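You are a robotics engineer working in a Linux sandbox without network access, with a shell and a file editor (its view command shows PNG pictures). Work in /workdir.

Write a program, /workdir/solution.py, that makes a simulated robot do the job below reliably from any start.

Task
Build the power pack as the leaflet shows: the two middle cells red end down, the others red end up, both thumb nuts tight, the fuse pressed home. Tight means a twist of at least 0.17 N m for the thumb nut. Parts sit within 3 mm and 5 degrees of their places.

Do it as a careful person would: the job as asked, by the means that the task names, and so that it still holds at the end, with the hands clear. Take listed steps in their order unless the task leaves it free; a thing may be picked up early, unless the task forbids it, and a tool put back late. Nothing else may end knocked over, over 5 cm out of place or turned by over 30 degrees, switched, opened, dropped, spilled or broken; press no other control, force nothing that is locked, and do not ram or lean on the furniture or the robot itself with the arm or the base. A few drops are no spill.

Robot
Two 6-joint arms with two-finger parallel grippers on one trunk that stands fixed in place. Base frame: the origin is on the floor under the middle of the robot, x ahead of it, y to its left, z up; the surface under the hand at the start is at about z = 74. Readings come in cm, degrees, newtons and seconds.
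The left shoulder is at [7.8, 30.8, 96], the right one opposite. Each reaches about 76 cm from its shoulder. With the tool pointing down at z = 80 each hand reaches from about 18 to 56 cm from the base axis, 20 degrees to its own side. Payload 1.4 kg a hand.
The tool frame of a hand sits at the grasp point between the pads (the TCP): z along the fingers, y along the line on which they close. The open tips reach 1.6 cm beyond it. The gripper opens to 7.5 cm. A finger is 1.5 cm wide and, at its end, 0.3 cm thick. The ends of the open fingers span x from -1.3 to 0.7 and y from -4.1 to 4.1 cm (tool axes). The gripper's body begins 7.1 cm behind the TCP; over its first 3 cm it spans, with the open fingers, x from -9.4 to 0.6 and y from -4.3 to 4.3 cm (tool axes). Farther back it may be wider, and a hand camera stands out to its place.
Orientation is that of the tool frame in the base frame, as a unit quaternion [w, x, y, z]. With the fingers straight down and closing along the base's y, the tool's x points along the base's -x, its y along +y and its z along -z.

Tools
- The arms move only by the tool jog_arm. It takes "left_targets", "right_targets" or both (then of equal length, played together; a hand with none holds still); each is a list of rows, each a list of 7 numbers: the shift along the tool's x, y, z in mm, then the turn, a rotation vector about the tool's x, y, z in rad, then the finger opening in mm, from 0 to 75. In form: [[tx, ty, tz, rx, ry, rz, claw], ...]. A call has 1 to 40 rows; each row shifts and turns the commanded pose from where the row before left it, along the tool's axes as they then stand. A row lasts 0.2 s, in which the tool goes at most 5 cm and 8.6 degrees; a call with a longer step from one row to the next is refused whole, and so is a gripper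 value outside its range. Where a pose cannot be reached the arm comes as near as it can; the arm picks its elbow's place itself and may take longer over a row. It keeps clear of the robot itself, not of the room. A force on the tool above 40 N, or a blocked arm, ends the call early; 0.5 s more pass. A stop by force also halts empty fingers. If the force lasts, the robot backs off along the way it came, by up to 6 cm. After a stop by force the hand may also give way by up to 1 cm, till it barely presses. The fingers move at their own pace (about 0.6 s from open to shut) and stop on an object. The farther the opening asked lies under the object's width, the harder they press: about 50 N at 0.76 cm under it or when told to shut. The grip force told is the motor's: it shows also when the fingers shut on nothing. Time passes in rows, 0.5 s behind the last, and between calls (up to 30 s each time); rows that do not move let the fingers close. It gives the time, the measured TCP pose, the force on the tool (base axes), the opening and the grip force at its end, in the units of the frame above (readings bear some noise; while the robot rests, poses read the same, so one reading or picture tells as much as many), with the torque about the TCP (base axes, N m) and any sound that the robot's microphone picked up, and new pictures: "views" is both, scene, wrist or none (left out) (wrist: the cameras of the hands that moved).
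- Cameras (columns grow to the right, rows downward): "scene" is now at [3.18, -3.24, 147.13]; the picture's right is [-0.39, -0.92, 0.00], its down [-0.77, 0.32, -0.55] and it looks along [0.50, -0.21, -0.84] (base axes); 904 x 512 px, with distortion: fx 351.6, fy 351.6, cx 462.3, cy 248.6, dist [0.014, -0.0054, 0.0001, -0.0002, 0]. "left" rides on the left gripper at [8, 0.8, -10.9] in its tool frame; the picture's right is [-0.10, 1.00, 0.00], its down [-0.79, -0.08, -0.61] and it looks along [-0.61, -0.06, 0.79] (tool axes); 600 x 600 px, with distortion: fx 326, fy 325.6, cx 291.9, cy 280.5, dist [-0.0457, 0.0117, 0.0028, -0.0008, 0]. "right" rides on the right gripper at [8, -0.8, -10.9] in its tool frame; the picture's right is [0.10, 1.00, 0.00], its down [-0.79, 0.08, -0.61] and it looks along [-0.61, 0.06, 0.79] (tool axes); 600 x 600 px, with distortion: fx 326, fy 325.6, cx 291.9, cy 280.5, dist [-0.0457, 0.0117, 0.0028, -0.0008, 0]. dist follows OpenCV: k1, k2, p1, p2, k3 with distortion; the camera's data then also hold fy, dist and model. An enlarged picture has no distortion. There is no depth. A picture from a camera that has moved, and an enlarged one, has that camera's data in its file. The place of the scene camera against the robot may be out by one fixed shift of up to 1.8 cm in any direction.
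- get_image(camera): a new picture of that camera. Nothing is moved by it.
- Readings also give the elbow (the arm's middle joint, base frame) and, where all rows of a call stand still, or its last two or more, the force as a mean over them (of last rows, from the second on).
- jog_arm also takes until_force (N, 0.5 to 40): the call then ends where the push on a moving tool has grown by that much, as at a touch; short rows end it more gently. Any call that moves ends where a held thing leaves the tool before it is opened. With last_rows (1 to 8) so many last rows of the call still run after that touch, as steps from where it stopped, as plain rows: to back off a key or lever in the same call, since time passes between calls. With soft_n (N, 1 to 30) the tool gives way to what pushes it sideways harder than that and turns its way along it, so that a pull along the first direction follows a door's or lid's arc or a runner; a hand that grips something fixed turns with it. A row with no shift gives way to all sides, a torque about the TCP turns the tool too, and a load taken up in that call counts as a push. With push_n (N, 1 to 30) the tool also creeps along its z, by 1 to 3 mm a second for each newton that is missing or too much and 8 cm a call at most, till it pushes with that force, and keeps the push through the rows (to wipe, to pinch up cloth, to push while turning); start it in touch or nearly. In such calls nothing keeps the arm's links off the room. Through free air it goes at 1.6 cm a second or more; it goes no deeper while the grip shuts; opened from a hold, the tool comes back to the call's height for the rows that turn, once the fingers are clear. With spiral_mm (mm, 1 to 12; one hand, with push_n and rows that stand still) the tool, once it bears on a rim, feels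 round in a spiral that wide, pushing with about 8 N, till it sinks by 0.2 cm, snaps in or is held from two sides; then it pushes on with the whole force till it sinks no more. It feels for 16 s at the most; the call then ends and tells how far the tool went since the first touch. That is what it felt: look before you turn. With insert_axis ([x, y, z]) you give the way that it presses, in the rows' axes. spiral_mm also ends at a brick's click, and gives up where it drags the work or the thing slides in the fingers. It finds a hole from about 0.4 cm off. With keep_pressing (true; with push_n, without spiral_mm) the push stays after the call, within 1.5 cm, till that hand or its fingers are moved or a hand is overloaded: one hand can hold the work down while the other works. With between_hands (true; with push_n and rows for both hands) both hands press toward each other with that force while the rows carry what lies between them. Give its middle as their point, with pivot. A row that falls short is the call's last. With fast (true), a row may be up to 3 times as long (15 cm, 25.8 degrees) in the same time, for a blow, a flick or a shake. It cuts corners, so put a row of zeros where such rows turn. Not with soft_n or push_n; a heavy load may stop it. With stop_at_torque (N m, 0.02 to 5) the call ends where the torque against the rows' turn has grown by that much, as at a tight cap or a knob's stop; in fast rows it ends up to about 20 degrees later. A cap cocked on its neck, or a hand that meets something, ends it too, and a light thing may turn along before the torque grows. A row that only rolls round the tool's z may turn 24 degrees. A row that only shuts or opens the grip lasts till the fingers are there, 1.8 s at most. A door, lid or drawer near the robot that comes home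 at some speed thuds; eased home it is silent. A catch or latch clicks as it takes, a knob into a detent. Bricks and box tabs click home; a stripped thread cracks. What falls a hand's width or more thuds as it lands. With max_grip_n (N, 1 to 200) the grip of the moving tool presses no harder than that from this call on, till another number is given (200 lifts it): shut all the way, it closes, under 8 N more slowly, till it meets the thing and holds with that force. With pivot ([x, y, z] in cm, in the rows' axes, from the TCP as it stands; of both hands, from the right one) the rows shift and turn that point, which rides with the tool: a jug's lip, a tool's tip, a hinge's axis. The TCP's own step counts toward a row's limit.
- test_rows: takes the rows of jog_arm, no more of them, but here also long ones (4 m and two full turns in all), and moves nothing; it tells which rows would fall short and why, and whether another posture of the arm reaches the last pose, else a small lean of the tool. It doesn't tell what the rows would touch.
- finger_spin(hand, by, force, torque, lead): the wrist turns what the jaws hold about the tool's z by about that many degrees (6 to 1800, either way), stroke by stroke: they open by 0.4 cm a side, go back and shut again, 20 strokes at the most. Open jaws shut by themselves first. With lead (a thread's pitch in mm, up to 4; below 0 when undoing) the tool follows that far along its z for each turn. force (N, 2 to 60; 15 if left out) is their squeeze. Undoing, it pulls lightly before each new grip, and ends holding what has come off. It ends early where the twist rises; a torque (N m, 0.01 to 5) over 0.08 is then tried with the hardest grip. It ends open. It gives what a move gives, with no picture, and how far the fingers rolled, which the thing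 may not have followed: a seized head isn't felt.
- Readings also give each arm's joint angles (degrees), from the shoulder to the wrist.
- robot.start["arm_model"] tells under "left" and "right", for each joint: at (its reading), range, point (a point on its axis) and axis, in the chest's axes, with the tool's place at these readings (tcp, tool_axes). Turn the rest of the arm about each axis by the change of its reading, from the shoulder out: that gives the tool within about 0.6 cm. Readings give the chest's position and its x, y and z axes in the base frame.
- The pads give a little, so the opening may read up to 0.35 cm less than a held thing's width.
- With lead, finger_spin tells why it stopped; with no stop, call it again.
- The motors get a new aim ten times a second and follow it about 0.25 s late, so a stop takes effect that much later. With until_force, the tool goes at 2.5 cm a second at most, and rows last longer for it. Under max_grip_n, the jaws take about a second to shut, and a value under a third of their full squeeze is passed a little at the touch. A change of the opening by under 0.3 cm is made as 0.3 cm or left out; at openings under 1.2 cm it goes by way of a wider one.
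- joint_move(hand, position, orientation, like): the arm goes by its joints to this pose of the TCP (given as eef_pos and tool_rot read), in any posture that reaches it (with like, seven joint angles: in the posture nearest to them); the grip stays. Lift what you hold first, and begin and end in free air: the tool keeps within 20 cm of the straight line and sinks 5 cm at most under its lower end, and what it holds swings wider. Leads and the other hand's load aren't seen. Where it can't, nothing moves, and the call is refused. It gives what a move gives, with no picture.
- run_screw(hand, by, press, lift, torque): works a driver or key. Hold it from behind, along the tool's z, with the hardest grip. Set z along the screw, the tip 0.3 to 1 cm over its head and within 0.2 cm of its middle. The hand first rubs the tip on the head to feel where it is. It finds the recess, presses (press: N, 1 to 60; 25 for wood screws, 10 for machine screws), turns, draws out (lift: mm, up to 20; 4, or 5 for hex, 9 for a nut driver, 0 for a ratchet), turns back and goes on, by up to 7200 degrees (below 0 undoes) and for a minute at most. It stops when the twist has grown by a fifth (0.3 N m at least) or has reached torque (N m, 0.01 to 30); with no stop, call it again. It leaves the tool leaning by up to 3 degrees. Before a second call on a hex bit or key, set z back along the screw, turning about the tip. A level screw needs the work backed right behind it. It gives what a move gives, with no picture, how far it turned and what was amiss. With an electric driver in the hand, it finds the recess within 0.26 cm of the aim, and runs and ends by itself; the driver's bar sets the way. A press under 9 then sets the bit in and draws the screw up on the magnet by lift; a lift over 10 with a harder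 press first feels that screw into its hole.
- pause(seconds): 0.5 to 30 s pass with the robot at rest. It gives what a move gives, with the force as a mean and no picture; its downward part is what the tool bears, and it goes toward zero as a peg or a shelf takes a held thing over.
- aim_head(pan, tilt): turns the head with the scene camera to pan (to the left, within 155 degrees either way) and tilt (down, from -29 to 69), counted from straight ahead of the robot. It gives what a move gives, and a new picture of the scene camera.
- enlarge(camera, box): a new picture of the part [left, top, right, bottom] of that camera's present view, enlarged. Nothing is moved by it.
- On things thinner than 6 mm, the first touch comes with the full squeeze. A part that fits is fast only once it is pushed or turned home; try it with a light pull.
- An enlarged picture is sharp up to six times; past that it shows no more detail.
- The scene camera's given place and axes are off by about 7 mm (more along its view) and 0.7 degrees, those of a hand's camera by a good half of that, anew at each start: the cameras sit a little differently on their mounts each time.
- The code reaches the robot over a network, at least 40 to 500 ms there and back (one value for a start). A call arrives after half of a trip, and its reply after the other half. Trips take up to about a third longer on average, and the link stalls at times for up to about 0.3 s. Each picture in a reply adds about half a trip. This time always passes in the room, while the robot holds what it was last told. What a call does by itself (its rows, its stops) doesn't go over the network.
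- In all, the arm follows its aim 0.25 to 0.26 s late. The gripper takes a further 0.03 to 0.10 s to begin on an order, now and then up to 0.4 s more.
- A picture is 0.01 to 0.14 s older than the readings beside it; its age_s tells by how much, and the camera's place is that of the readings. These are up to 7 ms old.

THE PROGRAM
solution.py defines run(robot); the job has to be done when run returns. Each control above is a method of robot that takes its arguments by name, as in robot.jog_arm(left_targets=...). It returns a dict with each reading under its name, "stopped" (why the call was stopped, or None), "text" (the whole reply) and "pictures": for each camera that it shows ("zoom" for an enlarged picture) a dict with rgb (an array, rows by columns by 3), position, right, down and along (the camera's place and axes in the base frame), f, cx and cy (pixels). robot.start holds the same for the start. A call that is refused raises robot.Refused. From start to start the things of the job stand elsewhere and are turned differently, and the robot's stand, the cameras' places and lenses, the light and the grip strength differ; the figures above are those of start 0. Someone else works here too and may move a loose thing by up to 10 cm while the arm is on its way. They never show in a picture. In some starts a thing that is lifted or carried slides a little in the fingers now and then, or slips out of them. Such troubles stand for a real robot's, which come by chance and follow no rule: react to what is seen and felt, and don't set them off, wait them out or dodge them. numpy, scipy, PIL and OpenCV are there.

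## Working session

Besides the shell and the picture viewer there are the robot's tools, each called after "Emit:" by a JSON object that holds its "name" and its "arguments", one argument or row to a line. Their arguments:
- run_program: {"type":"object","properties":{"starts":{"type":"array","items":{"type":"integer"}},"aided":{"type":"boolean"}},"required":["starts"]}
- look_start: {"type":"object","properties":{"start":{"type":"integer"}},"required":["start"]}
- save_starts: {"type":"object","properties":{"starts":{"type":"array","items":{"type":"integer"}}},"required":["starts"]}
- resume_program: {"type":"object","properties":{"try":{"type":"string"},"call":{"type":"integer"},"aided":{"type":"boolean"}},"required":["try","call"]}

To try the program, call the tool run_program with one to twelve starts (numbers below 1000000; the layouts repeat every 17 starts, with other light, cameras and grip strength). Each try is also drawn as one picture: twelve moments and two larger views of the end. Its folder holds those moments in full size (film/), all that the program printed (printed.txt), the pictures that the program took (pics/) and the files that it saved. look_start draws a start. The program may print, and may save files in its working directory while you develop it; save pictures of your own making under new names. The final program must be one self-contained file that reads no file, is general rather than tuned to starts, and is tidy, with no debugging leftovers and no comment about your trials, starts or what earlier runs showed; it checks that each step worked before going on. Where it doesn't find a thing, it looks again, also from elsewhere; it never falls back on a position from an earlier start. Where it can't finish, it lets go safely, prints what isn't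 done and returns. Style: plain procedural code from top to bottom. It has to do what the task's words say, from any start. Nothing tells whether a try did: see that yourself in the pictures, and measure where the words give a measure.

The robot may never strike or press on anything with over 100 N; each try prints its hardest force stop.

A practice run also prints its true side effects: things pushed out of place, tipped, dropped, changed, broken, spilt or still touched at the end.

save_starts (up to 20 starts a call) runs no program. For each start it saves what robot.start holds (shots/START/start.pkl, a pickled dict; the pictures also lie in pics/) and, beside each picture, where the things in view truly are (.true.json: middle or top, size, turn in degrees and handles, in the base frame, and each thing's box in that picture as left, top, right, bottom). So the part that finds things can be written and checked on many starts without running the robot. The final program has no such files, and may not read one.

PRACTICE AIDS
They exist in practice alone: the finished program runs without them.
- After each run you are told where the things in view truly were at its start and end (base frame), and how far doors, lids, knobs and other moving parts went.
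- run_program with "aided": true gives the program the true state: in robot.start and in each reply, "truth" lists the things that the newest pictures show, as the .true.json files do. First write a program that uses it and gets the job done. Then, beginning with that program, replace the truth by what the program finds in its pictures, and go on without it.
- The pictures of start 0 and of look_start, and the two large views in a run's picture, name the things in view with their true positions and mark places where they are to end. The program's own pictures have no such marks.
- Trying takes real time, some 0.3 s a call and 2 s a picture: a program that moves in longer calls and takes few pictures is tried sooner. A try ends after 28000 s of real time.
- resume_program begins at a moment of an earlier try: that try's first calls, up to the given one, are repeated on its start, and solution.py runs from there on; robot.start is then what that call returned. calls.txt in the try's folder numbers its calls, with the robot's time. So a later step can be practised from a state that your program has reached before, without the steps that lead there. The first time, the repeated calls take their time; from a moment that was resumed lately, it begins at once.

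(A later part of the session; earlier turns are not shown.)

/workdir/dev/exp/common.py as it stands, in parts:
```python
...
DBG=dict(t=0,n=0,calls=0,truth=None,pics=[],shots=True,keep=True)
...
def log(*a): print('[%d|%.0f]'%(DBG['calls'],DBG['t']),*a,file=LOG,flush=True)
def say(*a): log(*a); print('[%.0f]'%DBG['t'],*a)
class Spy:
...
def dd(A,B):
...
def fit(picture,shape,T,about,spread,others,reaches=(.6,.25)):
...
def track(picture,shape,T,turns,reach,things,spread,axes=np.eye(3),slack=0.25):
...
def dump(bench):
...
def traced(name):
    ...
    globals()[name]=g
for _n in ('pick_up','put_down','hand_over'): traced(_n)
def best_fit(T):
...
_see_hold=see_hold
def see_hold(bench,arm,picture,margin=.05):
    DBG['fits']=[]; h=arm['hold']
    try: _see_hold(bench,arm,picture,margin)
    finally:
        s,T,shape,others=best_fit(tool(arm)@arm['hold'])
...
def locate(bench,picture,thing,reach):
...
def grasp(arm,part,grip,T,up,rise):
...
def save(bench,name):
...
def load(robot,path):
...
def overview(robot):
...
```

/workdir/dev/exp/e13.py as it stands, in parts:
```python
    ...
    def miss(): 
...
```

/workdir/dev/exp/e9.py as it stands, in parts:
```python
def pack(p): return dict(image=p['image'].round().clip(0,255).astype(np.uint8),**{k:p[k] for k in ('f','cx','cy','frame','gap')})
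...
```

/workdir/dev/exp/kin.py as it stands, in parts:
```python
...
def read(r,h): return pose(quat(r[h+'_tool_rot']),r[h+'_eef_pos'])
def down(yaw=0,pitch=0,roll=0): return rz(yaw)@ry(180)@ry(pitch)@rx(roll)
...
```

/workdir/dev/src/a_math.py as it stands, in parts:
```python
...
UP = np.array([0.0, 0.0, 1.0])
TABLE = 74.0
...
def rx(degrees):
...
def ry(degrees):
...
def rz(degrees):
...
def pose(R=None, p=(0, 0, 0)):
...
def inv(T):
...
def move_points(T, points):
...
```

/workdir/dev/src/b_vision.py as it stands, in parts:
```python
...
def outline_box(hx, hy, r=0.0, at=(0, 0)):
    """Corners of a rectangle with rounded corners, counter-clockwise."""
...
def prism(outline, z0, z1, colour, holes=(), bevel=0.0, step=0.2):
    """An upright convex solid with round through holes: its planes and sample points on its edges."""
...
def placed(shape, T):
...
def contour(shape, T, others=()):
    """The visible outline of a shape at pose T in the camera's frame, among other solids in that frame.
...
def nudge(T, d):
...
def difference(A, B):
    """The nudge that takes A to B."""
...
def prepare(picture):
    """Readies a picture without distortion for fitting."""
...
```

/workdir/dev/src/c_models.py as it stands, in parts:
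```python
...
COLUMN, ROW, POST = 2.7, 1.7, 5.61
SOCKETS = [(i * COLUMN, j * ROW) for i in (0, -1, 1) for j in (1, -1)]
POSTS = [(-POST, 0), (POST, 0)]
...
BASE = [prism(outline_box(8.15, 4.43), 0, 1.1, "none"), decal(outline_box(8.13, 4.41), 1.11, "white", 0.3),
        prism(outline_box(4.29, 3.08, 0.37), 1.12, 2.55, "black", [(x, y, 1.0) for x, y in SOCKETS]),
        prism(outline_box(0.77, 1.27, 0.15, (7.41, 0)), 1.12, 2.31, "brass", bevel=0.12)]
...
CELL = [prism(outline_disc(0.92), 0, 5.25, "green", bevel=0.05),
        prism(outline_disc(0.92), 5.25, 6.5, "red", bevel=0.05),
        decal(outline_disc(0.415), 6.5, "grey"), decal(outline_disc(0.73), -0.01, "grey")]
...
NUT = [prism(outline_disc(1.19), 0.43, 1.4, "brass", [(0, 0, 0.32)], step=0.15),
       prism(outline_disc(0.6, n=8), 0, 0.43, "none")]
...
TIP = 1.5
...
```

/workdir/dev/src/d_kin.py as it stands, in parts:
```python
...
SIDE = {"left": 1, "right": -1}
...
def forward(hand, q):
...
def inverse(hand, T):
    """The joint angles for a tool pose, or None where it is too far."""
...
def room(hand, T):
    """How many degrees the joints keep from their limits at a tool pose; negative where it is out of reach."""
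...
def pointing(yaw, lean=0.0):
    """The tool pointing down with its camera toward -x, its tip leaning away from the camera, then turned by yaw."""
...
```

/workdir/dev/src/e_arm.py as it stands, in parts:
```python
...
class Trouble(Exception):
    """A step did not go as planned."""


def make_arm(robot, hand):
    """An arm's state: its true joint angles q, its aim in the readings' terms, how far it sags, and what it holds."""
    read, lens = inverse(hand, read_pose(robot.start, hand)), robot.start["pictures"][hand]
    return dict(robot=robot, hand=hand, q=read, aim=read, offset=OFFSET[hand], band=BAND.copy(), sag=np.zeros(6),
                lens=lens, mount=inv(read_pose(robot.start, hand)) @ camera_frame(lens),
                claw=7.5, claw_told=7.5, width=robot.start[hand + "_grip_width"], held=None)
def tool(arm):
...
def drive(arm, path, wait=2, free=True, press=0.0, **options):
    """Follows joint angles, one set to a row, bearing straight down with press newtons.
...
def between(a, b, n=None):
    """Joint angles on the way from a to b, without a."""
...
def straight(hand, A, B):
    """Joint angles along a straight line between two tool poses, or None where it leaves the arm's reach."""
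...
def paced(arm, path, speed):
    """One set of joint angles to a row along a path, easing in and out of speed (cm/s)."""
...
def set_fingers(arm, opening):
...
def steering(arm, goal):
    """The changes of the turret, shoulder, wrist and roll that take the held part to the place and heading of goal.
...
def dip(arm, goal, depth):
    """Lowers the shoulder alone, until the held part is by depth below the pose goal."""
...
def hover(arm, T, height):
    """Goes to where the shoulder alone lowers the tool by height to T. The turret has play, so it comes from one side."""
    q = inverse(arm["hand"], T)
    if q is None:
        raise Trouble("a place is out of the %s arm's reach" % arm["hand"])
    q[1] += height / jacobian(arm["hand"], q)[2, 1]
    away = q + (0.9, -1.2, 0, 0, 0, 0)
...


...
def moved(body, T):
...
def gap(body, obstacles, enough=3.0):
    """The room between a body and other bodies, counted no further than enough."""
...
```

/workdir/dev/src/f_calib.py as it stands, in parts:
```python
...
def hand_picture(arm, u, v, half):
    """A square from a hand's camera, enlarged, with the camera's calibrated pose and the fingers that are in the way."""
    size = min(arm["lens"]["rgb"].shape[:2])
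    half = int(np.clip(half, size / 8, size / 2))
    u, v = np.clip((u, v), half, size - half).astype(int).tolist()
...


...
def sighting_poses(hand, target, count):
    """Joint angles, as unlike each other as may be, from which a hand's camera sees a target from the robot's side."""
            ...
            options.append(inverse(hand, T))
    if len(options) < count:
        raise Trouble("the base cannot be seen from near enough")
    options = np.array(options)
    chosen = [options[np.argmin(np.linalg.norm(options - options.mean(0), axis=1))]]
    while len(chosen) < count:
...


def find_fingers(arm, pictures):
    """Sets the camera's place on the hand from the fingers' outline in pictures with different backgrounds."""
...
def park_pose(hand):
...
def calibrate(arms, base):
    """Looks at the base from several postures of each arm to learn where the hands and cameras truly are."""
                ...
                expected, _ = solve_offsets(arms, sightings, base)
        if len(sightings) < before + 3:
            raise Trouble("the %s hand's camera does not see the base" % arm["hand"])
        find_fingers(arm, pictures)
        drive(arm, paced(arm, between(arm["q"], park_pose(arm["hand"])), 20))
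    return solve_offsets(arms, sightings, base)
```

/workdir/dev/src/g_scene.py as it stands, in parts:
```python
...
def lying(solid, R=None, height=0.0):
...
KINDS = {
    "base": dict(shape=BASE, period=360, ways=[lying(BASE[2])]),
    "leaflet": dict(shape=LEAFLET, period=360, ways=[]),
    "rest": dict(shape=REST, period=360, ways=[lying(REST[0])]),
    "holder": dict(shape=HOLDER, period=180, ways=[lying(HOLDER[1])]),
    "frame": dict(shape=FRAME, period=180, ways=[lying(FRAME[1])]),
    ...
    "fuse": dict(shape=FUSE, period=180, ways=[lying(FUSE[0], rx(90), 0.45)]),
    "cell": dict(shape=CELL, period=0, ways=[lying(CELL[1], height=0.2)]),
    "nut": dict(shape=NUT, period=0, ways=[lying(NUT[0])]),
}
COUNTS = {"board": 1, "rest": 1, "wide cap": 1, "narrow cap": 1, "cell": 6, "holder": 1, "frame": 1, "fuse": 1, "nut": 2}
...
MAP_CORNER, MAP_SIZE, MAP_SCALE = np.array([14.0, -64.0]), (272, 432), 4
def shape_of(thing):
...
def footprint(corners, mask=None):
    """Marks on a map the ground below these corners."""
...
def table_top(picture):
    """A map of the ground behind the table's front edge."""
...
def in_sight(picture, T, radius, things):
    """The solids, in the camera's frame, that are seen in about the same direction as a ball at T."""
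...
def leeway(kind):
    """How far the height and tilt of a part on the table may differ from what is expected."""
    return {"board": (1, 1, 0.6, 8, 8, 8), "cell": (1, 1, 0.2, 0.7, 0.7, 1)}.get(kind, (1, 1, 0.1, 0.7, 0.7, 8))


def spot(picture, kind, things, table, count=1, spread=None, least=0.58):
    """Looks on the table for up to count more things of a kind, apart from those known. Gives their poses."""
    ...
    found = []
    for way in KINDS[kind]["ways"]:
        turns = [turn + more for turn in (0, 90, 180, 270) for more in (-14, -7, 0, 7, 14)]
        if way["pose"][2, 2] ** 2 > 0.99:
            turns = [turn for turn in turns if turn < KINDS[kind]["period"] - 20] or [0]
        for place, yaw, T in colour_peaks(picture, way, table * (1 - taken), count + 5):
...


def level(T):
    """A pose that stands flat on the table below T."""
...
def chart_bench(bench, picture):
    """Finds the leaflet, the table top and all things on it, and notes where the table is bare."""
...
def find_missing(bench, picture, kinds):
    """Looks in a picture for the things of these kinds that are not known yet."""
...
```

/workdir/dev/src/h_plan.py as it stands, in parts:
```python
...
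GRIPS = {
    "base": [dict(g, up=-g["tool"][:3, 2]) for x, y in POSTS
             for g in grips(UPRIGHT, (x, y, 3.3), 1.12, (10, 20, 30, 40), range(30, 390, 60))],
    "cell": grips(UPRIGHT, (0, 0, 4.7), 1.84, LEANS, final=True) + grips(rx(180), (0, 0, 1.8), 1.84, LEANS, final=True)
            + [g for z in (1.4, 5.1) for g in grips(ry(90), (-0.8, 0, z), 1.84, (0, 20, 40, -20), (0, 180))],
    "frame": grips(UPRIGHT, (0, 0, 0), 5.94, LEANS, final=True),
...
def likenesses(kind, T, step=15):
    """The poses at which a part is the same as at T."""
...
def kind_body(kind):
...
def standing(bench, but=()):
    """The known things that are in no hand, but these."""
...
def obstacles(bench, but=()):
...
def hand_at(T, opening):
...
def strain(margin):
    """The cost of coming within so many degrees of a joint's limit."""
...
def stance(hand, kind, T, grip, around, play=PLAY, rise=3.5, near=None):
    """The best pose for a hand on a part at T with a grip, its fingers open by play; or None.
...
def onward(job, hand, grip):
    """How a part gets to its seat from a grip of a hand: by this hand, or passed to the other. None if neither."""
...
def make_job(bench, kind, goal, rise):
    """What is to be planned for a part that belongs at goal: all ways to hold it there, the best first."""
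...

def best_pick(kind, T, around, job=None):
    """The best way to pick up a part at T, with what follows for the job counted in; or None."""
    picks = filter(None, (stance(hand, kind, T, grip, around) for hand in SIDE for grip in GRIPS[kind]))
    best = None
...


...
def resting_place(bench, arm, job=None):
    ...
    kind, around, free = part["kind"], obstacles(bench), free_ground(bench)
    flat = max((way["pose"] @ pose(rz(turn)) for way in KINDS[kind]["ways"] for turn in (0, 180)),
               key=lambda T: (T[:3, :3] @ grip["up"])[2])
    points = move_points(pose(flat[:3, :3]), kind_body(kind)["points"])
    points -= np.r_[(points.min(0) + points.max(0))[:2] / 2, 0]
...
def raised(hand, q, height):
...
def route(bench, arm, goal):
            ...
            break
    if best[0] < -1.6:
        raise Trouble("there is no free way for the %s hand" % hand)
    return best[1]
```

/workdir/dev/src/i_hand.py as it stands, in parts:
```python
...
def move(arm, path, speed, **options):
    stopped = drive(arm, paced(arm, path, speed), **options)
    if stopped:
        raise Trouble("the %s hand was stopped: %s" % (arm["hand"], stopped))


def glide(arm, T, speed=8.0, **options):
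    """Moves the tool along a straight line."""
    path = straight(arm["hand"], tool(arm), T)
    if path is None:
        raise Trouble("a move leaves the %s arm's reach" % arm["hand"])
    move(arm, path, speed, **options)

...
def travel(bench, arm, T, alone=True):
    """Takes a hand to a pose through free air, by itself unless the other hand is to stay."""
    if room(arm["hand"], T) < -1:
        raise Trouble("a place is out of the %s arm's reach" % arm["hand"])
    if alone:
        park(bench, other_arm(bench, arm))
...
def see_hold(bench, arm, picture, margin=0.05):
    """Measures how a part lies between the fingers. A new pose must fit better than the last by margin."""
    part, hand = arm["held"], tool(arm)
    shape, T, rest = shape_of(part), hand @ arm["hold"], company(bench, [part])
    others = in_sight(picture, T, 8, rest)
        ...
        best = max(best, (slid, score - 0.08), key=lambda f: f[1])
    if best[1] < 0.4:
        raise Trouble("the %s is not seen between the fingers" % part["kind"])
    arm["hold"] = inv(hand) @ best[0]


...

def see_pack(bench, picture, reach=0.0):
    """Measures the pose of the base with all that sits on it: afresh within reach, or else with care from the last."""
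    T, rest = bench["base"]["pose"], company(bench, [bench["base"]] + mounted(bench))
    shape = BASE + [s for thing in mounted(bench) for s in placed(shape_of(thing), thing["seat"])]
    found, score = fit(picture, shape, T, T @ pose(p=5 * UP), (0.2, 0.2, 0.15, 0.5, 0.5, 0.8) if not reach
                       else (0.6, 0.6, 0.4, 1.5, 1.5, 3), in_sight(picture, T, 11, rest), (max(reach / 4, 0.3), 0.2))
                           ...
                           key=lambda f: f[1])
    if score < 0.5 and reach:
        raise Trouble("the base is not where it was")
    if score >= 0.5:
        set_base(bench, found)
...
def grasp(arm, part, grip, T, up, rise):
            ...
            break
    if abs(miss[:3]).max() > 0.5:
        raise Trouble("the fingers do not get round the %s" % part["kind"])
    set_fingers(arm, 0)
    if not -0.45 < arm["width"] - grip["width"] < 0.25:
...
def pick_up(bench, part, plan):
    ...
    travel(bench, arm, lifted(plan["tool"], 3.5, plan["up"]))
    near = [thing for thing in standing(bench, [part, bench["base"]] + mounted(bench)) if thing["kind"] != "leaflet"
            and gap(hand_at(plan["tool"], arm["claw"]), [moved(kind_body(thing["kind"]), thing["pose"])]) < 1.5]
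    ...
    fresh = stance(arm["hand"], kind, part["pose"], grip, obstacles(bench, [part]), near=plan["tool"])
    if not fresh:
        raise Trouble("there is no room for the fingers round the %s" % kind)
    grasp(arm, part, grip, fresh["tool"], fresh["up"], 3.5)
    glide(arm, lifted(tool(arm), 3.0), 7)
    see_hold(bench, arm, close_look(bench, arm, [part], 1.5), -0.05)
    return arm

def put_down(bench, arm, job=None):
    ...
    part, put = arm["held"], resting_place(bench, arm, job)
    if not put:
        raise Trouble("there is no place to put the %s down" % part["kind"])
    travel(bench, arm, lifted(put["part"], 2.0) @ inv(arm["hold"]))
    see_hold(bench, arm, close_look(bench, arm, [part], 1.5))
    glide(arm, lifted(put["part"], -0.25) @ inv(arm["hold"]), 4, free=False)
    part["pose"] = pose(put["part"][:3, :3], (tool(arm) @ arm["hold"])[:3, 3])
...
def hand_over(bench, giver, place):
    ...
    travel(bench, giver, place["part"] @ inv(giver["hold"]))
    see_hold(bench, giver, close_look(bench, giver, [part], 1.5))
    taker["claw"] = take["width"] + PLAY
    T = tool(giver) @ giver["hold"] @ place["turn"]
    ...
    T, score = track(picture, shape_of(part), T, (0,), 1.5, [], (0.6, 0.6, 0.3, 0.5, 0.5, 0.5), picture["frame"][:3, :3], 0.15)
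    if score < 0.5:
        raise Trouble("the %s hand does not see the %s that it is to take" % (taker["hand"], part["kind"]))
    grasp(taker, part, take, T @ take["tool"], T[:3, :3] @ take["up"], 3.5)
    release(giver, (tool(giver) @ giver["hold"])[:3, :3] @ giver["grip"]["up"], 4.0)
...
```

```bash
cd /workdir/dev; python3 - <<'E'
def sub(f,a,b):
    s=open('src/'+f).read(); assert s.count(a)==1,(f,a,s.count(a)); open('src/'+f,'w').write(s.replace(a,b))
sub('e_arm.py','''    """A step did not go as planned."""

''','''    """A step did not go as planned."""


def need(fact, trouble):
    if not fact:
        raise Trouble(trouble)

''')
sub('e_arm.py','''    if q is None:
        raise Trouble("a place is out of the %s arm's reach" % arm["hand"])
''','''    need(q is not None, "a place is out of the %s arm's reach" % arm["hand"])
''')
sub('f_calib.py','''    if len(options) < count:
        raise Trouble("the base cannot be seen from near enough")
    options = np.array(options)
''','''    if len(options) <= count:
        return options
    options = np.array(options)
''')
sub('f_calib.py','''        if len(sightings) < before + 3:
            raise Trouble("the %s hand's camera does not see the base" % arm["hand"])
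        find_fingers(arm, pictures)
        drive(arm, paced(arm, between(arm["q"], park_pose(arm["hand"])), 20))
''','''        drive(arm, paced(arm, between(arm["q"], park_pose(arm["hand"])), 20))
        need(len(sightings) >= before + 3, "the %s hand's camera does not see the base" % arm["hand"])
        find_fingers(arm, pictures)
''')
sub('g_scene.py','''    "cell": dict(shape=CELL, period=0, ways=[lying(CELL[1], height=0.2)]),
''','''    "cell": dict(shape=CELL, period=0, ways=[lying(CELL[1], height=0.2), lying(CELL[0], ry(90), 0.92)]),
''')
sub('g_scene.py','"cell": (1, 1, 0.2, 0.7, 0.7, 1)}','"cell": (1, 1, 0.2, 0.7, 0.7, 8)}')
sub('g_scene.py','''    for way in KINDS[kind]["ways"]:
        turns =''','''    for way in KINDS[kind]["ways"]:
        if sum(score > 0.8 for _, score in found) >= count:
            break
        turns =''')
sub('h_plan.py','''    if best[0] < -1.6:
        raise Trouble("there is no free way for the %s hand" % hand)
''','''    need(best[0] > -1.6, "there is no free way for the %s hand" % hand)
''')
sub('h_plan.py','''    flat = max((way["pose"] @ pose(rz(turn)) for way in KINDS[kind]["ways"] for turn in (0, 180)),
               key=lambda T: (T[:3, :3] @ grip["up"])[2])
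''','''    flat = max((way["pose"] @ pose(rz(turn)) for way in KINDS[kind]["ways"] for turn in (0, 180)),
               key=lambda T: (T[:3, :3] @ grip["up"])[2].round(2))
''')
sub('h_plan.py','''def best_pick(kind, T, around, job=None):
    """The best way to pick up a part at T, with what follows for the job counted in; or None."""
''','''def best_pick(kind, T, around, job=None):
    """The best way to pick up a part at T, with what follows for the job counted in; or None."""
''')
s=open('src/i_hand.py').read()
import re
s=s.replace('''    if stopped:
        raise Trouble("the %s hand was stopped: %s" % (arm["hand"], stopped))
''','''    need(not stopped, "the %s hand was stopped: %s" % (arm["hand"], stopped))
''').replace('''    if path is None:
        raise Trouble("a move leaves the %s arm's reach" % arm["hand"])
''','''    need(path, "a move leaves the %s arm's reach" % arm["hand"])
''').replace('''    if room(arm["hand"], T) < -1:
        raise Trouble("a place is out of the %s arm's reach" % arm["hand"])
''','''    need(room(arm["hand"], T) > -1, "a place is out of the %s arm's reach" % arm["hand"])
''').replace('''A new pose must fit better than the last by margin."""''','''A new pose must fit better than the last by margin.

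    Tells whether the part is seen."""''').replace('''    if best[1] < 0.4:
        raise Trouble("the %s is not seen between the fingers" % part["kind"])
    arm["hold"] = inv(hand) @ best[0]
''','''    if best[1] > 0.4:
        arm["hold"] = inv(hand) @ best[0]
    return best[1] > 0.4


def check_hold(bench, arm, picture=None, margin=0.05):
    picture = picture or close_look(bench, arm, [arm["held"]], 1.5)
    need(see_hold(bench, arm, picture, margin), "the %s is not seen between the fingers" % arm["held"]["kind"])
''').replace('''def see_pack(bench, picture, reach=0.0):
    """Measures the pose of the base with all that sits on it: afresh within reach, or else with care from the last."""
    T, rest = bench["base"]["pose"], company(bench, [bench["base"]] + mounted(bench))
    shape = BASE + [s for thing in mounted(bench) for s in placed(shape_of(thing), thing["seat"])]
''','''def pack(bench):
    return [bench["base"]] + mounted(bench)


def pack_shape(bench):
    return BASE + [s for thing in mounted(bench) for s in placed(shape_of(thing), thing["seat"])]


def see_pack(bench, picture, reach=0.0):
    """Measures the pose of the base with all that sits on it: afresh within reach, or else with care from the last."""
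    T, shape, rest = bench["base"]["pose"], pack_shape(bench), company(bench, pack(bench))
''').replace('''    if score < 0.5 and reach:
        raise Trouble("the base is not where it was")
''','''    need(score >= 0.5 or not reach, "the base is not where it was")
''').replace('''    if abs(miss[:3]).max() > 0.5:
        raise Trouble("the fingers do not get round the %s" % part["kind"])
''','''    need(abs(miss[:3]).max() < 0.5, "the fingers do not get round the %s" % part["kind"])
''').replace('''    near = [thing for thing in standing(bench, [part, bench["base"]] + mounted(bench)) if''','''    near = [thing for thing in standing(bench, [part] + pack(bench)) if''').replace('''    if not fresh:
        raise Trouble("there is no room for the fingers round the %s" % kind)
''','''    need(fresh, "there is no room for the fingers round the %s" % kind)
''').replace('''    glide(arm, lifted(tool(arm), 3.0), 7)
    see_hold(bench, arm, close_look(bench, arm, [part], 1.5), -0.05)
''','''    glide(arm, lifted(tool(arm), 4.5 if part["pose"][2, 3] > TABLE + 4 else 3.0), 7)
    check_hold(bench, arm, margin=-0.05)
''').replace('''    if not put:
        raise Trouble("there is no place to put the %s down" % part["kind"])
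    travel(bench, arm, lifted(put["part"], 2.0) @ inv(arm["hold"]))
    see_hold(bench, arm, close_look(bench, arm, [part], 1.5))
''','''    need(put, "there is no place to put the %s down" % part["kind"])
    travel(bench, arm, lifted(put["part"], 2.0) @ inv(arm["hold"]))
    see_hold(bench, arm, close_look(bench, arm, [part], 1.5))
''').replace('''    see_hold(bench, giver, close_look(bench, giver, [part], 1.5))
''','''    check_hold(bench, giver)
''').replace('''    if score < 0.5:
        raise Trouble("the %s hand does not see the %s that it is to take" % (taker["hand"], part["kind"]))
''','''    need(score > 0.5, "the %s hand does not see the %s that it is to take" % (taker["hand"], part["kind"]))
''')
open('src/i_hand.py','w').write(s)
E
cat > src/j_build.py <<'E'


# ----------------------------------------------------------------------------- the leaflet's steps
# For each part: its seat on the base, how far above that it first touches, how high it is brought in,
# and for a close fit, how far from its middle that fit lies. A nut's seat is where its thread begins to bite.

def make_step(name, kind, at, entry, rise, span=None, R=None):
    return dict(name=name, kind=kind, seat=pose(R, at), entry=entry, rise=rise, span=span)


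STEPS = [make_step("middle cell %d" % (k + 1), "cell", (*at, 7.7), 1.35, 7.5, R=rx(180)) for k, at in enumerate(SOCKETS[:2])]
STEPS += [make_step("outer cell %d" % (k + 1), "cell", (*at, 1.2), 1.35, 7.5) for k, at in enumerate(SOCKETS[2:])]
STEPS += [make_step("spacer frame", "frame", (0, 0, 6.25), 3.65, 5.2, POST),
          make_step("wide cap", "wide cap", (-COLUMN / 2, 0, 7.05), 0.65, 3.8, 3),
          make_step("narrow cap", "narrow cap", (COLUMN, 0, 7.05), 0.65, 3.8, 3),
          make_step("board", "board", (0, 0, 7.05), 2.85, 4.4, POST)]
STEPS += [make_step("thumb nut %d" % (k + 1), "nut", (*at, 9.25), 0.65, 2.9, 0.1) for k, at in enumerate(POSTS)]
STEPS += [make_step("fuse", "fuse", (0, 0, 8.73), 1.19, 3.5, 1.3)]
SHIFTS = [(0, 0)] * 2 + [r * rz(turn)[:2, 0] for r in (0.08, 0.15) for turn in (0, 180, 90, 270, 45, 225)]


def loose(bench, kind):
    return [thing for thing in standing(bench) if thing["kind"] == kind and "seat" not in thing]


def holder(bench):
    """The arm that holds something, or None."""
    return next((arm for arm in bench["arms"] if arm["held"]), None)


def fetch(bench, step):
    """Gets a part for a step into a grip from which it can be seated. Gives the arm and its seating."""
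    kind, arm = step["kind"], holder(bench)
    if arm and arm["held"]["kind"] != kind:
        arm = put_down(bench, arm)
    if not arm and not loose(bench, kind):
        hunt(bench, [kind])
    job = make_job(bench, kind, bench["base"]["pose"] @ step["seat"], step["rise"])
    need(job["seatings"], "no hand can reach the place of the %s" % step["name"])
    for _ in range(8):
        way = arm and onward(job, arm["hand"], arm["grip"])
        if way and "meeting" in way:
            arm = hand_over(bench, arm, way["meeting"])
        elif way:
            return arm, way
        elif arm:
            arm = put_down(bench, arm, job)
        else:
            picks = [(best_pick(kind, part["pose"], obstacles(bench, [part]), job), part) for part in loose(bench, kind)]
            picks = [(plan, part) for plan, part in picks if plan]
            need(picks, "no %s can be picked up" % kind)
            plan, part = min(picks, key=lambda pick: pick[0]["total"])
            arm = pick_up(bench, part, plan)
    raise Trouble("the %s does not get into a grip that fits its place" % kind)


def height_over(bench, arm, seat):
    return (inv(bench["base"]["pose"]) @ tool(arm) @ arm["hold"])[2, 3] - seat[2, 3]


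def over(bench, arm, seat, height, shift=(0, 0)):
    """The tool's pose that has the held part at this height over its seat."""
    return bench["base"]["pose"] @ pose(p=(*shift, height)) @ seat @ inv(arm["hold"])


def sight(bench, arm, reach=0.0):
    """Measures the held part and the pack in one picture."""
    picture = close_look(bench, arm, [arm["held"], bench["base"]], 0.5 + reach)
    check_hold(bench, arm, picture)
    see_pack(bench, picture, reach)


def bring(bench, arm, step, seating):
    """Brings the held part over its seat, looking past it at the pack on the way. Gives the seat that suits the grip."""
    seat = min(likenesses(step["kind"], step["seat"], 5),
               key=lambda A: np.linalg.norm(difference(bench["base"]["pose"] @ A, seating["part"])[3:]))
    aside = 8 if step["kind"] in ("frame", "wide cap", "board") else 0
    views = [over(bench, arm, seat, step["rise"]) @ pose(p=(0, y, 0)) for y in (-aside, aside)]
    travel(bench, arm, max(views, key=lambda T: room(arm["hand"], T) - 0.01 * T[0, 3]))
    sight(bench, arm, 2.0)
    need(gap(hand_at(over(bench, arm, seat, 0), arm["width"] + 0.4), obstacles(bench)) > -0.1,
         "the %s has slid too far in the fingers" % step["kind"])
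    glide(arm, over(bench, arm, seat, step["rise"]))
    return seat


def enter(bench, arm, step, seat, shift):
    """Lines the held part up just over where it first touches, and lowers it a little. Tells whether it went in."""
    entry = step["entry"]
    if step["span"]:
        hover(arm, over(bench, arm, seat, entry, shift), 0.6)
        for tries in range(7):
            sight(bench, arm)
            goal = over(bench, arm, seat, entry, shift) @ arm["hold"]
            if not trim(arm, goal, step["span"], 0.055 + 0.008 * tries):
                break
        dip(arm, goal, 0.8)
    else:
        glide(arm, over(bench, arm, seat, entry + 0.5, shift))
        sight(bench, arm)
        glide(arm, over(bench, arm, seat, entry - 0.7, shift), 3, free=False)
    return height_over(bench, arm, seat) < entry - 0.27


def sink(bench, arm, seat):
    """Lowers a part that has gone in, stage by stage. Tells whether it got down to its seat."""
    start = height_over(bench, arm, seat)
    for height in np.linspace(start, -0.25, max(int(start / 1.1), 0) + 2)[1:]:
        glide(arm, over(bench, arm, seat, height), 3, free=False)
        if height_over(bench, arm, seat) > height + 0.55:
            return False
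    return True


def seat_error(bench, arm, part):
    """How far a part on the pack lies from its seat: along the base's axes in cm, and its tilt in degrees."""
    picture = close_look(bench, arm, [bench["base"], part], 1.0)
    see_pack(bench, picture, 1.0)
    T, score = track(picture, shape_of(part), part["pose"], (0,), 0.8, company(bench, [part]), (0.5, 0.5, 0.5, 3, 3, 5), slack=0.15)
    if score < 0.4:
        forget(bench, part)
        raise Trouble("the %s is not seen in its place" % part["kind"])
    tilt = np.degrees(np.linalg.norm(np.cross(T[:3, 2], part["pose"][:3, 2])))
    return (inv(bench["base"]["pose"]) @ T)[:3, 3] - part["seat"][:3, 3], tilt, T


def seat_part(bench, step):
    """Fetches a step's part, puts it in its place, lets go and looks whether it sits there."""
    arm, seating = fetch(bench, step)
    part, seat = arm["held"], bring(bench, arm, step, seating)
    for shift in SHIFTS:
        if enter(bench, arm, step, seat, shift) and sink(bench, arm, seat):
            break
        glide(arm, lifted(tool(arm), max(step["entry"] + 0.6 - height_over(bench, arm, seat), 0.8)), 4)
    else:
        raise Trouble("the %s does not go into its place" % step["name"])
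    part["seat"] = seat
    set_base(bench, bench["base"]["pose"])
    release(arm, UP, 4.0, 1.0)
    shift, tilt, T = seat_error(bench, arm, part)
    if np.hypot(*shift[:2]) > 0.35 or shift[2] > 0.3 or tilt > 6:
        del part["seat"]
        part["pose"] = T
        raise Trouble("the %s does not sit right" % step["name"])
E
cat > src/k_nut.py <<'E'


# ----------------------------------------------------------------------------- screwing a nut down

PITCH, NUT_HOME, TIGHT = 0.1, 8.65, 0.25


def on_nut(nut, turn, height=0.0):
    """The tool's pose on a nut that sits on its rod, turned clockwise by turn."""
    return nut["pose"] @ pose(pointing(-turn), (0, 0, 0.55 + TIP + height))


def stroke_ends(bench, hand, nut):
    """The first and the last turn of the longest stroke that a hand can make round a nut."""
    around, poses = obstacles(bench, pack(bench)), {turn: on_nut(nut, turn) for turn in range(0, 360, 4)}
    rolls = sorted((inverse(hand, T)[5], turn) for turn, T in poses.items()
                   if min(room(hand, lifted(T, z)) for z in (0, 2.5)) > 5 and gap(hand_at(T, 4), around) > 1)
    rolls = np.reshape(rolls, (-1, 2))
    turns = max(np.split(rolls[:, 1], np.flatnonzero(np.diff(rolls[:, 0]) > 9) + 1), key=len)
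    return turns[:1].sum() + np.array([0, 4 * max(len(turns) - 1, 0)])


def swing(arm, nut, turns, heights, **options):
    """Rolls the hand round a nut from one turn to another, through a series of heights.

    With the nut in its grip it goes slowly, so as not to drag the pack about."""
    gripping = arm["claw"] == 0
    n = int(abs(turns[1] - turns[0]) / (7.2 if gripping else 15)) + 3
    pace = np.minimum(1, np.minimum(np.arange(n) + 1, np.arange(n)[::-1] + 0.7) / 2.5)
    path = [inverse(arm["hand"], on_nut(nut, np.interp(s, (0, 1), turns), np.interp(s, np.linspace(0, 1, len(heights)), heights)))
            for s in np.cumsum(pace) / pace.sum()]
    need(all(q is not None for q in path), "the nut is out of the %s arm's reach" % arm["hand"])
    stopped = drive(arm, path, fast=not gripping, free=not gripping, **options)
    need(not stopped, "the hand on the nut was stopped: %s" % stopped)


def turn_of(arm, nut, ends):
    """How far round a nut the hand stands, counted like the ends of its stroke."""
    R = (inv(on_nut(nut, ends.mean())) @ tool(arm))[:3, :3]
    return ends.mean() + np.degrees(np.arctan2(R[1, 0], R[0, 0]))


def see_nut(bench, arm, nut):
    """Measures the pack's pose and a nut's height on its rod. Gives how far it still has to go down."""
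    picture = close_look(bench, arm, [bench["base"], nut], 0.7)
    see_pack(bench, picture, 1.5)
    T, score = fit(picture, NUT, nut["pose"], nut["pose"], (0.02, 0.02, 0.5, 0.5, 0.5, 0.5),
                   in_sight(picture, nut["pose"], 2, company(bench, [nut])))
    need(score > 0.4, "the nut is not seen on its rod")
    nut.update(seat=lifted(nut["seat"], T[2, 3] - nut["pose"][2, 3]), pose=lifted(nut["pose"], T[2, 3] - nut["pose"][2, 3]))
    return nut["seat"][2, 3] - NUT_HOME


def wring(arm, nut, ends):
    """Turns a nut step by step to the end of the stroke, or till it is tight. Gives the twist that it has come to.

    The hand bears down all the while, or the whole pack would turn along."""
    turn, twists = ends[0], [0.0]
    while turn < ends[1] and min(twists[-2:]) < TIGHT and sum(twist > 0.14 for twist in twists) < 9 and arm["width"] > 1.9:
        last, turn = turn, min(turn + (20 if twists[-1] < 0.06 else 9 if twists[-1] < 0.14 else 4), ends[1])
        swing(arm, nut, (last, turn), (0,), press=min(6 + 40 * max(twists), 14))
        twists.append(arm["reply"][arm["hand"] + "_ft_torque"][2])
    drive(arm, [arm["q"]], free=False)
    return float(np.mean(twists[-2:]))


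def tighten(bench, step):
    """Runs the last nut down its rod in long strokes, and tightens it in short steps."""
    nut = max((thing for thing in mounted(bench) if thing["kind"] == "nut"), key=lambda t: t["seat"][0, 3] * step["seat"][0, 3])
    arm = max(bench["arms"], key=lambda a: np.ptp(stroke_ends(bench, a["hand"], nut)) - np.linalg.norm(tool(a) - nut["pose"]))
    ends, snug = stroke_ends(bench, arm["hand"], nut), False
    need(np.ptp(ends) > 50, "no hand has room to turn the nut")
    arm["claw"] = 3.9
    travel(bench, arm, on_nut(nut, ends[0], 2.5))
    for _ in range(int(3600 / np.ptp(ends)) + 4):
        left = see_nut(bench, arm, nut)
        ends = stroke_ends(bench, arm["hand"], nut)
        for _ in range(2):
            if np.linalg.norm(difference(tool(arm), on_nut(nut, ends[0]))[:3]) > 0.27:
                swing(arm, nut, (turn_of(arm, nut, ends), ends[0]), (max(tool(arm)[2, 3] - on_nut(nut, 0)[2, 3], 0.6), 0.5, 0))
        set_fingers(arm, 0)
        need(arm["width"] > 1.9, "the fingers did not shut on the nut")
        if snug or left < 0.11:
            if wring(arm, nut, ends) > TIGHT - 0.04:
                break
        else:
            swing(arm, nut, (ends[0], min(ends[1], ends[0] + 360 * (left - 0.075) / PITCH)), (-0.1, -0.2))
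            snug = arm["reply"][arm["hand"] + "_ft_torque"][2] > 0.13
        arm["claw"] = 3.9
        swing(arm, nut, (turn_of(arm, nut, ends), ends[0]), (0.2, 0.5, 0.5, 0.5, 0.5, 0))
    else:
        raise Trouble("the nut does not get tight")
    set_fingers(arm, 3.9)
    glide(arm, lifted(tool(arm), 2.5), 7)
    need(see_nut(bench, arm, nut) < 0.2, "the nut has jammed before it is down")
E
cat > src/l_base.py <<'E'


# ----------------------------------------------------------------------------- drawing the base near

def awkwardness(T):
    """How hard it is for the hands to work on a base at T; nil where all of it lies well within reach."""
    x, y, _ = move_points(T, [(*at, 0) for at in POSTS + SOCKETS]).T
    return max(np.hypot(x - 6, 30 - abs(y)).max() - 42, 0) ** 2 / 4 + max(29 - x.min(), 0) ** 2 / 3


def slide_path(A, B):
    d = difference(A, B)
    n = int(max(np.linalg.norm(d[:3]) / 1.5, np.degrees(abs(d[5])) / 8)) + 1
    return [nudge(A, d * k / n) for k in range(n + 1)]


def plan_slide(bench):
    """The base's poses on the way to the best place for the work, and the parts that lie in that way."""
    start, things = bench["base"]["pose"], standing(bench, pack(bench))
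    rim = np.argwhere(cv2.morphologyEx(bench["bare"], cv2.MORPH_GRADIENT, np.ones((2, 2))))[::3, ::-1] / MAP_SCALE + MAP_CORNER
    clouds = [move_points(thing["pose"], kind_body(thing["kind"])["points"])[::3, :2] for thing in things] + [rim]
    points, firsts = np.concatenate(clouds), np.cumsum([0] + [len(cloud) for cloud in clouds[:-1]])
    tolls = np.array([{"board": 2.5, "frame": 1.5}.get(t["kind"], 1) if t["kind"] in GRIPS else 99 for t in things] + [99])

    def gaps(T):
        return np.minimum.reduceat((abs((points - T[:2, 3]) @ T[:2, :2]) - BASE[0]["corners"].max(0)[:2]).max(1), firsts)

    options, at_start = [], gaps(start)
    for x, y, turn in itertools.product(np.arange(29, 46, 1.5), np.arange(-24, 25, 1.5), (0, -12, 12, -25, 25, -45, 45, -70, 70)):
        T = pose(rz(turn) @ start[:3, :3], (x, y, start[2, 3]))
        options.append((awkwardness(T) + 1.2 + np.linalg.norm(T[:3, 3] - start[:3, 3]) / 20 + (turn / 40) ** 2, T))
    best = (awkwardness(start), [], [])
    for cost, T in sorted(options, key=lambda option: option[0]):
        if cost >= best[0]:
            break
        path = slide_path(start, T)
        hit = np.any([gaps(P) < np.minimum(1.4, at_start - 0.3 + 0.12 * k) for k, P in enumerate(path)], axis=0)
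        hit |= gaps(T) < np.where(tolls < 99, 2.0, 0)
        if cost + tolls[hit].sum() < best[0]:
            best = (cost + tolls[hit].sum(), path, [thing for thing, bad in zip(things, hit) if bad])
    return best[1:]


def slide_base(bench, path):
    """Takes the base by a post and slides it over the table, as far along a path as one grip will go."""
    base, around, options = bench["base"], obstacles(bench, pack(bench)), []
    for hand, grip in itertools.product(SIDE, GRIPS["base"]):
        plan = stance(hand, "base", base["pose"], grip, obstacles(bench), 2.0, 8)
        poses = [T @ grip["tool"] for T in path] if plan else []
        poses = list(itertools.takewhile(lambda T: room(hand, T) > 3 and gap(hand_at(T, 3), around) > 0.8, poses))
        while poses and room(hand, lifted(poses[-1], 8, -poses[-1][:3, 2])) < 1:
            poses.pop()
        if len(poses) > 1:
            options.append((plan["cost"] + strain(min(room(hand, T) for T in poses)) + 3 * (len(path) - len(poses)), plan, len(poses)))
    need(options, "no hand can draw the base nearer")
    _, plan, count = min(options, key=lambda option: option[0])
    arm, grip = bench["arms"][plan["hand"] == "left"], plan["grip"]
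    arm["claw"] = grip["width"] + 2.0
    travel(bench, arm, lifted(plan["tool"], 8, plan["up"]))
    see_pack(bench, close_look(bench, arm, [base], 2.0), 2.0)
    grasp(arm, base, grip, base["pose"] @ grip["tool"], plan["up"], 8)
    end = pose(path[count - 1][:3, :3] @ path[0][:3, :3].T @ base["pose"][:3, :3], np.r_[path[count - 1][:2, 3], base["pose"][2, 3]])
    joints = [inverse(arm["hand"], T @ inv(arm["hold"])) for T in slide_path(base["pose"], end)[1:]]
    stopped = drive(arm, paced(arm, [q for q in joints if q is not None], 4), free=False)
    set_base(bench, level(tool(arm) @ arm["hold"]))
    release(arm, -tool(arm)[:3, 2], 8, 2.0)
    see_pack(bench, close_look(bench, arm, [base], 3.0), 3.0)
    need(not stopped, "the base does not slide")


def shut_in(bench, T):
    """The loose parts that the finished pack at T would keep the hands from."""
    built = [moved(kind_body(step["kind"]), T @ step["seat"]) for step in STEPS[:-1]] + [moved(kind_body("base"), T)]
    near = [thing for thing in standing(bench, pack(bench)) if thing["kind"] in GRIPS
            and np.linalg.norm(thing["pose"][:2, 3] - T[:2, 3]) < 20]
    picks = [best_pick(thing["kind"], thing["pose"], obstacles(bench, [thing] + pack(bench)) + built) for thing in near]
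    return [thing for thing, pick in zip(near, picks) if not pick]


def set_aside(bench, parts, T):
    """Moves one of these parts to where it is not in the way, and at hand for a base at T."""
    picks = [(best_pick(part["kind"], part["pose"], obstacles(bench, [part])), part) for part in parts]
    picks = [(plan, part) for plan, part in picks if plan]
    need(picks or holder(bench), "what lies in the way cannot be picked up")
    arm = holder(bench) or pick_up(bench, *min(picks, key=lambda pick: pick[0]["total"])[::-1])
    step = [step for step in STEPS if step["kind"] == arm["held"]["kind"]][-1]
    put_down(bench, arm, make_job(bench, step["kind"], T @ step["seat"], step["rise"]))


def ready_base(bench):
    """Brings the base to where the hands can work on it, after clearing the way."""
    for _ in range(14):
        path, parts = plan_slide(bench)
        end = (path or [bench["base"]["pose"]])[-1]
        parts = parts or shut_in(bench, end)
        bench["reserved"] *= 0
        for T, margin in [(T, 1) for T in path] + [(end, 4)]:
            footprint(move_points(T, prism(outline_box(8.15 + margin, 4.43 + margin), 0, 1, "none", step=9)["corners"]), bench["reserved"])
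        if parts or holder(bench):
            set_aside(bench, parts, end)
        elif path:
            slide_base(bench, path)
        else:
            return
    raise Trouble("the base does not get within reach")
E
cat > src/m_run.py <<'E'


# ----------------------------------------------------------------------------- keeping track of the bench

def open_bench(robot, arms):
    """Parks the arms, calibrates them and the head's camera by the base, and finds all things."""
    for arm in arms:
        move(arm, between(arm["q"], park_pose(arm["hand"])), 20)
    picture = prepare(overview(robot))
    seen = spot(picture, "base", [], table_top(picture), spread=(2, 2, 2, 0.7, 0.7, 8), least=0.6)
    need(seen, "the base is not in sight")
    base = dict(kind="base", pose=calibrate(arms, level(seen[0]))[0])
    bench = dict(robot=robot, arms=arms, base=base, things=[base], head_error=base["pose"] @ inv(seen[0]),
                 reserved=np.zeros(MAP_SIZE[::-1], np.uint8))
    chart_bench(bench, dict(picture, frame=bench["head_error"] @ picture["frame"]))
    return bench


def missing(bench, kinds):
    return [kind for kind in kinds if sum(thing["kind"] == kind for thing in bench["things"]) < COUNTS[kind]]


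def hunt(bench, kinds):
    """Looks over the table from both sides with the hands' cameras, until the parts of these kinds are found."""
    for x, y in ((28, -3), (28, 3), (50, -8), (50, 8), (34, -30), (34, 28), (55, -35), (55, 25)):
        arm = bench["arms"][y > 0]
        for q in sighting_poses(arm["hand"], np.array([x, y, TABLE]), 2):
            if not missing(bench, kinds):
                return
            if gap(hand_at(forward(arm["hand"], q), 7.5), obstacles(bench)) > 2.5:
                arm["claw"] = 7.5
                travel(bench, arm, forward(arm["hand"], q))
                find_missing(bench, hand_picture(arm, 0, 0, np.inf), kinds)


def survey(bench):
    """Looks from the head whether all is where it was, and for what is not."""
    picture = prepare(overview(bench["robot"]))
    picture["frame"] = bench["head_error"] @ picture["frame"]
    shape, rest, T = pack_shape(bench), company(bench, pack(bench)), bench["base"]["pose"]
    found, score = track(picture, shape, T, (0,), 1.0, rest, (1, 1, 0.3, 0.5, 0.5, 3))
    if score < 0.6:
        found, score = max((found, score), track(picture, shape, T, range(-45, 46, 9), 11, [], (1, 1, 0.3, 0.5, 0.5, 5), slack=0.4),
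                           key=lambda f: f[1])
    if score > 0.45 and np.linalg.norm(found - T) > 0.6:
        set_base(bench, level(found))
    for thing in standing(bench, pack(bench)):
        if thing["kind"] in COUNTS:
            hidden = len(contour(shape_of(thing), inv(picture["frame"]) @ thing["pose"],
                                 in_sight(picture, thing["pose"], 8, company(bench, [thing])))[0]) < 30
            if not locate(bench, picture, thing, 1.0) and not hidden:
                forget(bench, thing)
    find_missing(bench, picture, COUNTS)


def clear_hands(bench):
    """Notes what has slipped out of the fingers, lifts the hands off the work and parks them."""
    for arm in bench["arms"]:
        set_fingers(arm, arm["claw"])
        if arm["held"] and arm["width"] < max(arm["grip"]["width"] - 0.7, 0.35):
            forget(bench, arm["held"])
            arm["held"] = None
        if not arm["held"] and arm["claw"] == 0:
            set_fingers(arm, arm["width"] + 1.0)
        if tool(arm)[2, 3] < TABLE + 16:
            T = forward(arm["hand"], raised(arm["hand"], arm["q"], tool(arm)[2, 3] + 6))
            drive(arm, paced(arm, straight(arm["hand"], tool(arm), T) or [inverse(arm["hand"], T)], 6))
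    for arm in bench["arms"]:
        park(bench, arm)


def persist(bench, action, *details):
    """Does a piece of the work. After trouble, it takes stock and tries again, with a fresh grip if need be."""
    for attempt in range(7):
        try:
            if attempt:
                clear_hands(bench)
                survey(bench)
            if attempt > 1 and holder(bench):
                put_down(bench, holder(bench))
            return action(bench, *details)
        except (Trouble, bench["robot"].Refused) as trouble:
            print("Trouble:", trouble)
    raise Trouble("it failed time and again")
E
sed -i 's/    half = int(np.clip(half, size \/ 8, size \/ 2))/    half = int(np.clip(half, size \/ 8, size \/ 2))/' src/f_calib.py
python3 - <<'E'
s=open('/workdir/dev/exp/common.py').read()
s=s.replace("    try: _see_hold(bench,arm,picture,margin)\n","    try: return _see_hold(bench,arm,picture,margin)\n")
s=s.replace("for _n in ('pick_up','put_down','hand_over'): traced(_n)","for _n in ('pick_up','put_down','hand_over','slide_base','hunt','survey','clear_hands','tighten'): traced(_n)")
s+='''_print=print
def print(*a,**k):
    if 'file' not in k and a and a[0]=='Trouble:':
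        log('TROUBLE',*a[1:]); import traceback; log('   at',' < '.join('%s'%f.name for f in traceback.extract_tb(sys.exc_info()[2])[::-1] if f.name not in('g','need')))
        if DBG.get('bench'): dump(DBG['bench'])
        return _print('[%.0f] T:'%DBG['t'],str(a[1])[:70])
    _print(*a,**k)
_trim=trim
def trim(arm,goal,span,within):
    c,s=steering(arm,goal); log('   trim',(c*np.linalg.norm(s-np.outer(s[:,1],s[2]/s[2,1]),axis=0))[[0,3]],c[5].round(2)); return _trim(arm,goal,span,within)
_seat_error=seat_error
def seat_error(bench,arm,part):
    DBG['fits']=[]; r=_seat_error(bench,arm,part); log(' SEAT',part['kind'],r[0],'tilt %.1f'%r[1],[round(f[0],2) for f in DBG['fits']]); return r
_swing=swing
def swing(arm,nut,turns,heights,**o):
    _swing(arm,nut,turns,heights,**o); r=arm['reply']; h=arm['hand']
    log('   swing',np.round(turns),o,'w',arm['width'],'off',dd(on_nut(nut,turns[1]),tool(arm)),r[h+'_force'],r[h+'_ft_torque'][2])
_see_nut=see_nut
def see_nut(bench,arm,nut):
    l=_see_nut(bench,arm,nut); B=bench['base']['pose']; log('  nut left %.3f'%l,B[:2,3],np.degrees(np.arctan2(B[1,0],B[0,0])).round(1)); return l
_plan_slide=plan_slide
def plan_slide(bench):
    t=time.time(); path,parts=_plan_slide(bench); f=lambda B:(B[:2,3].round(1),np.degrees(np.arctan2(B[1,0],B[0,0])).round(),round(awkwardness(B),1))
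    log('PLAN',f(bench['base']['pose']),path and f(path[-1]),[(p['kind'],p['pose'][:2,3].round()) for p in parts],'%.1fs'%(time.time()-t)); return path,parts
'''
open('/workdir/dev/exp/common.py','w').write(s)
E
cat > exp/e22.py <<'E'
def run(robot):
    robot=Spy(robot); bench=DBG['bench']=load(robot,'/workdir/runs/023_start9/f10.pkl'); DBG['keep']=False
    for k in (10,11):
        persist(bench,seat_part,STEPS[k]); save(bench,'n%d'%k); persist(bench,tighten,STEPS[k]); save(bench,'s%d'%(k+1)); say('nut done')
    arm,way=fetch(bench,STEPS[12]); save(bench,'f12')
    seat=bring(bench,arm,STEPS[12],way); enter(bench,arm,STEPS[12],seat,(0,0)); sight(bench,arm); save(bench,'e12')
E
./build.sh e22
```

```text
2109 /workdir/solution.py
```

Emit:
{"name": "resume_program", "arguments": {
  "try": "023_start9",
  "call": 338
}}

```text
start 9: the program ran to its end; ended at 1330 s after 238 calls; force stops 0; side effects: bp fuse is still touched; picture: runs/032_start9/film.png
truly, at the start (base frame, cm): pack base middle [36.7, -3.4, 78.9], turned -87.0 degrees; cell middle [38.5, 26.1, 77.2], turned 122.0 degrees; cell middle [44.0, 13.4, 77.6], turned -102.0 degrees; cell middle [43.1, 8.9, 77.6], turned -102.0 degrees; cell middle [39.7, 19.0, 77.6], turned -102.0 degrees; cell middle [38.7, 14.5, 77.6], turned -102.0 degrees; cell middle [25.5, -0.1, 77.2], turned 32.0 degrees; spacer frame middle [23.7, 17.6, 74.4], turned -92.0 degrees; wide contact cap middle [47.0, -6.9, 74.6], turned 167.0 degrees; narrow contact cap middle [29.0, -15.8, 74.6], turned 83.0 degrees; protection board middle [35.1, -40.3, 75.4], turned -60.0 degrees; thumb nut middle [20.6, 3.2, 74.7], turned -110.0 degrees; thumb nut middle [30.3, -27.0, 74.7], turned 180.0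 degrees; fuse middle [47.7, -25.0, 74.4], turned -97.0 degrees; board rest middle [37.2, -22.2, 75.0], turned -90.0 degrees; cell holder middle [41.4, 14.0, 74.8], turned -102.0 degrees
truly, at the end (base frame, cm): pack base middle [37.9, -4.7, 78.9], turned -107.0 degrees; cell middle [38.8, -7.8, 78.5], turned 151.0 degrees; cell middle [35.5, -6.8, 78.5], turned 166.0 degrees; cell middle [40.4, -2.6, 78.5], turned 151.0 degrees; cell middle [37.2, -1.7, 78.5], turned 151.0 degrees; cell middle [36.3, -4.3, 78.5], turned 71.0 degrees; spacer frame middle [37.9, -4.8, 80.6], turned -107.0 degrees; wide contact cap middle [38.4, -3.4, 81.7], turned -107.0 degrees; narrow contact cap middle [37.2, -7.3, 81.7], turned 73.0 degrees; protection board middle [37.9, -4.8, 82.4], turned -107.0 degrees; thumb nut middle [36.3, -10.1, 83.3], turned -18.0 degrees; thumb nut middle [39.6, 0.6, 83.3], turned -133.0 degrees; fuse middle [37.9, -4.8, 85.4], turned -107.0 degrees; board rest middle [37.1, -22.6, 75.0], turned -90.0 degrees; cell holder middle [41.3, 13.9, 74.8], turned -103.0 degrees; leaflet middle [61.9, -1.5, 87.3], turned -90.0 degrees
[940] nut done
[950] T: there is no room for the fingers round the nut
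[1278] nut done
```

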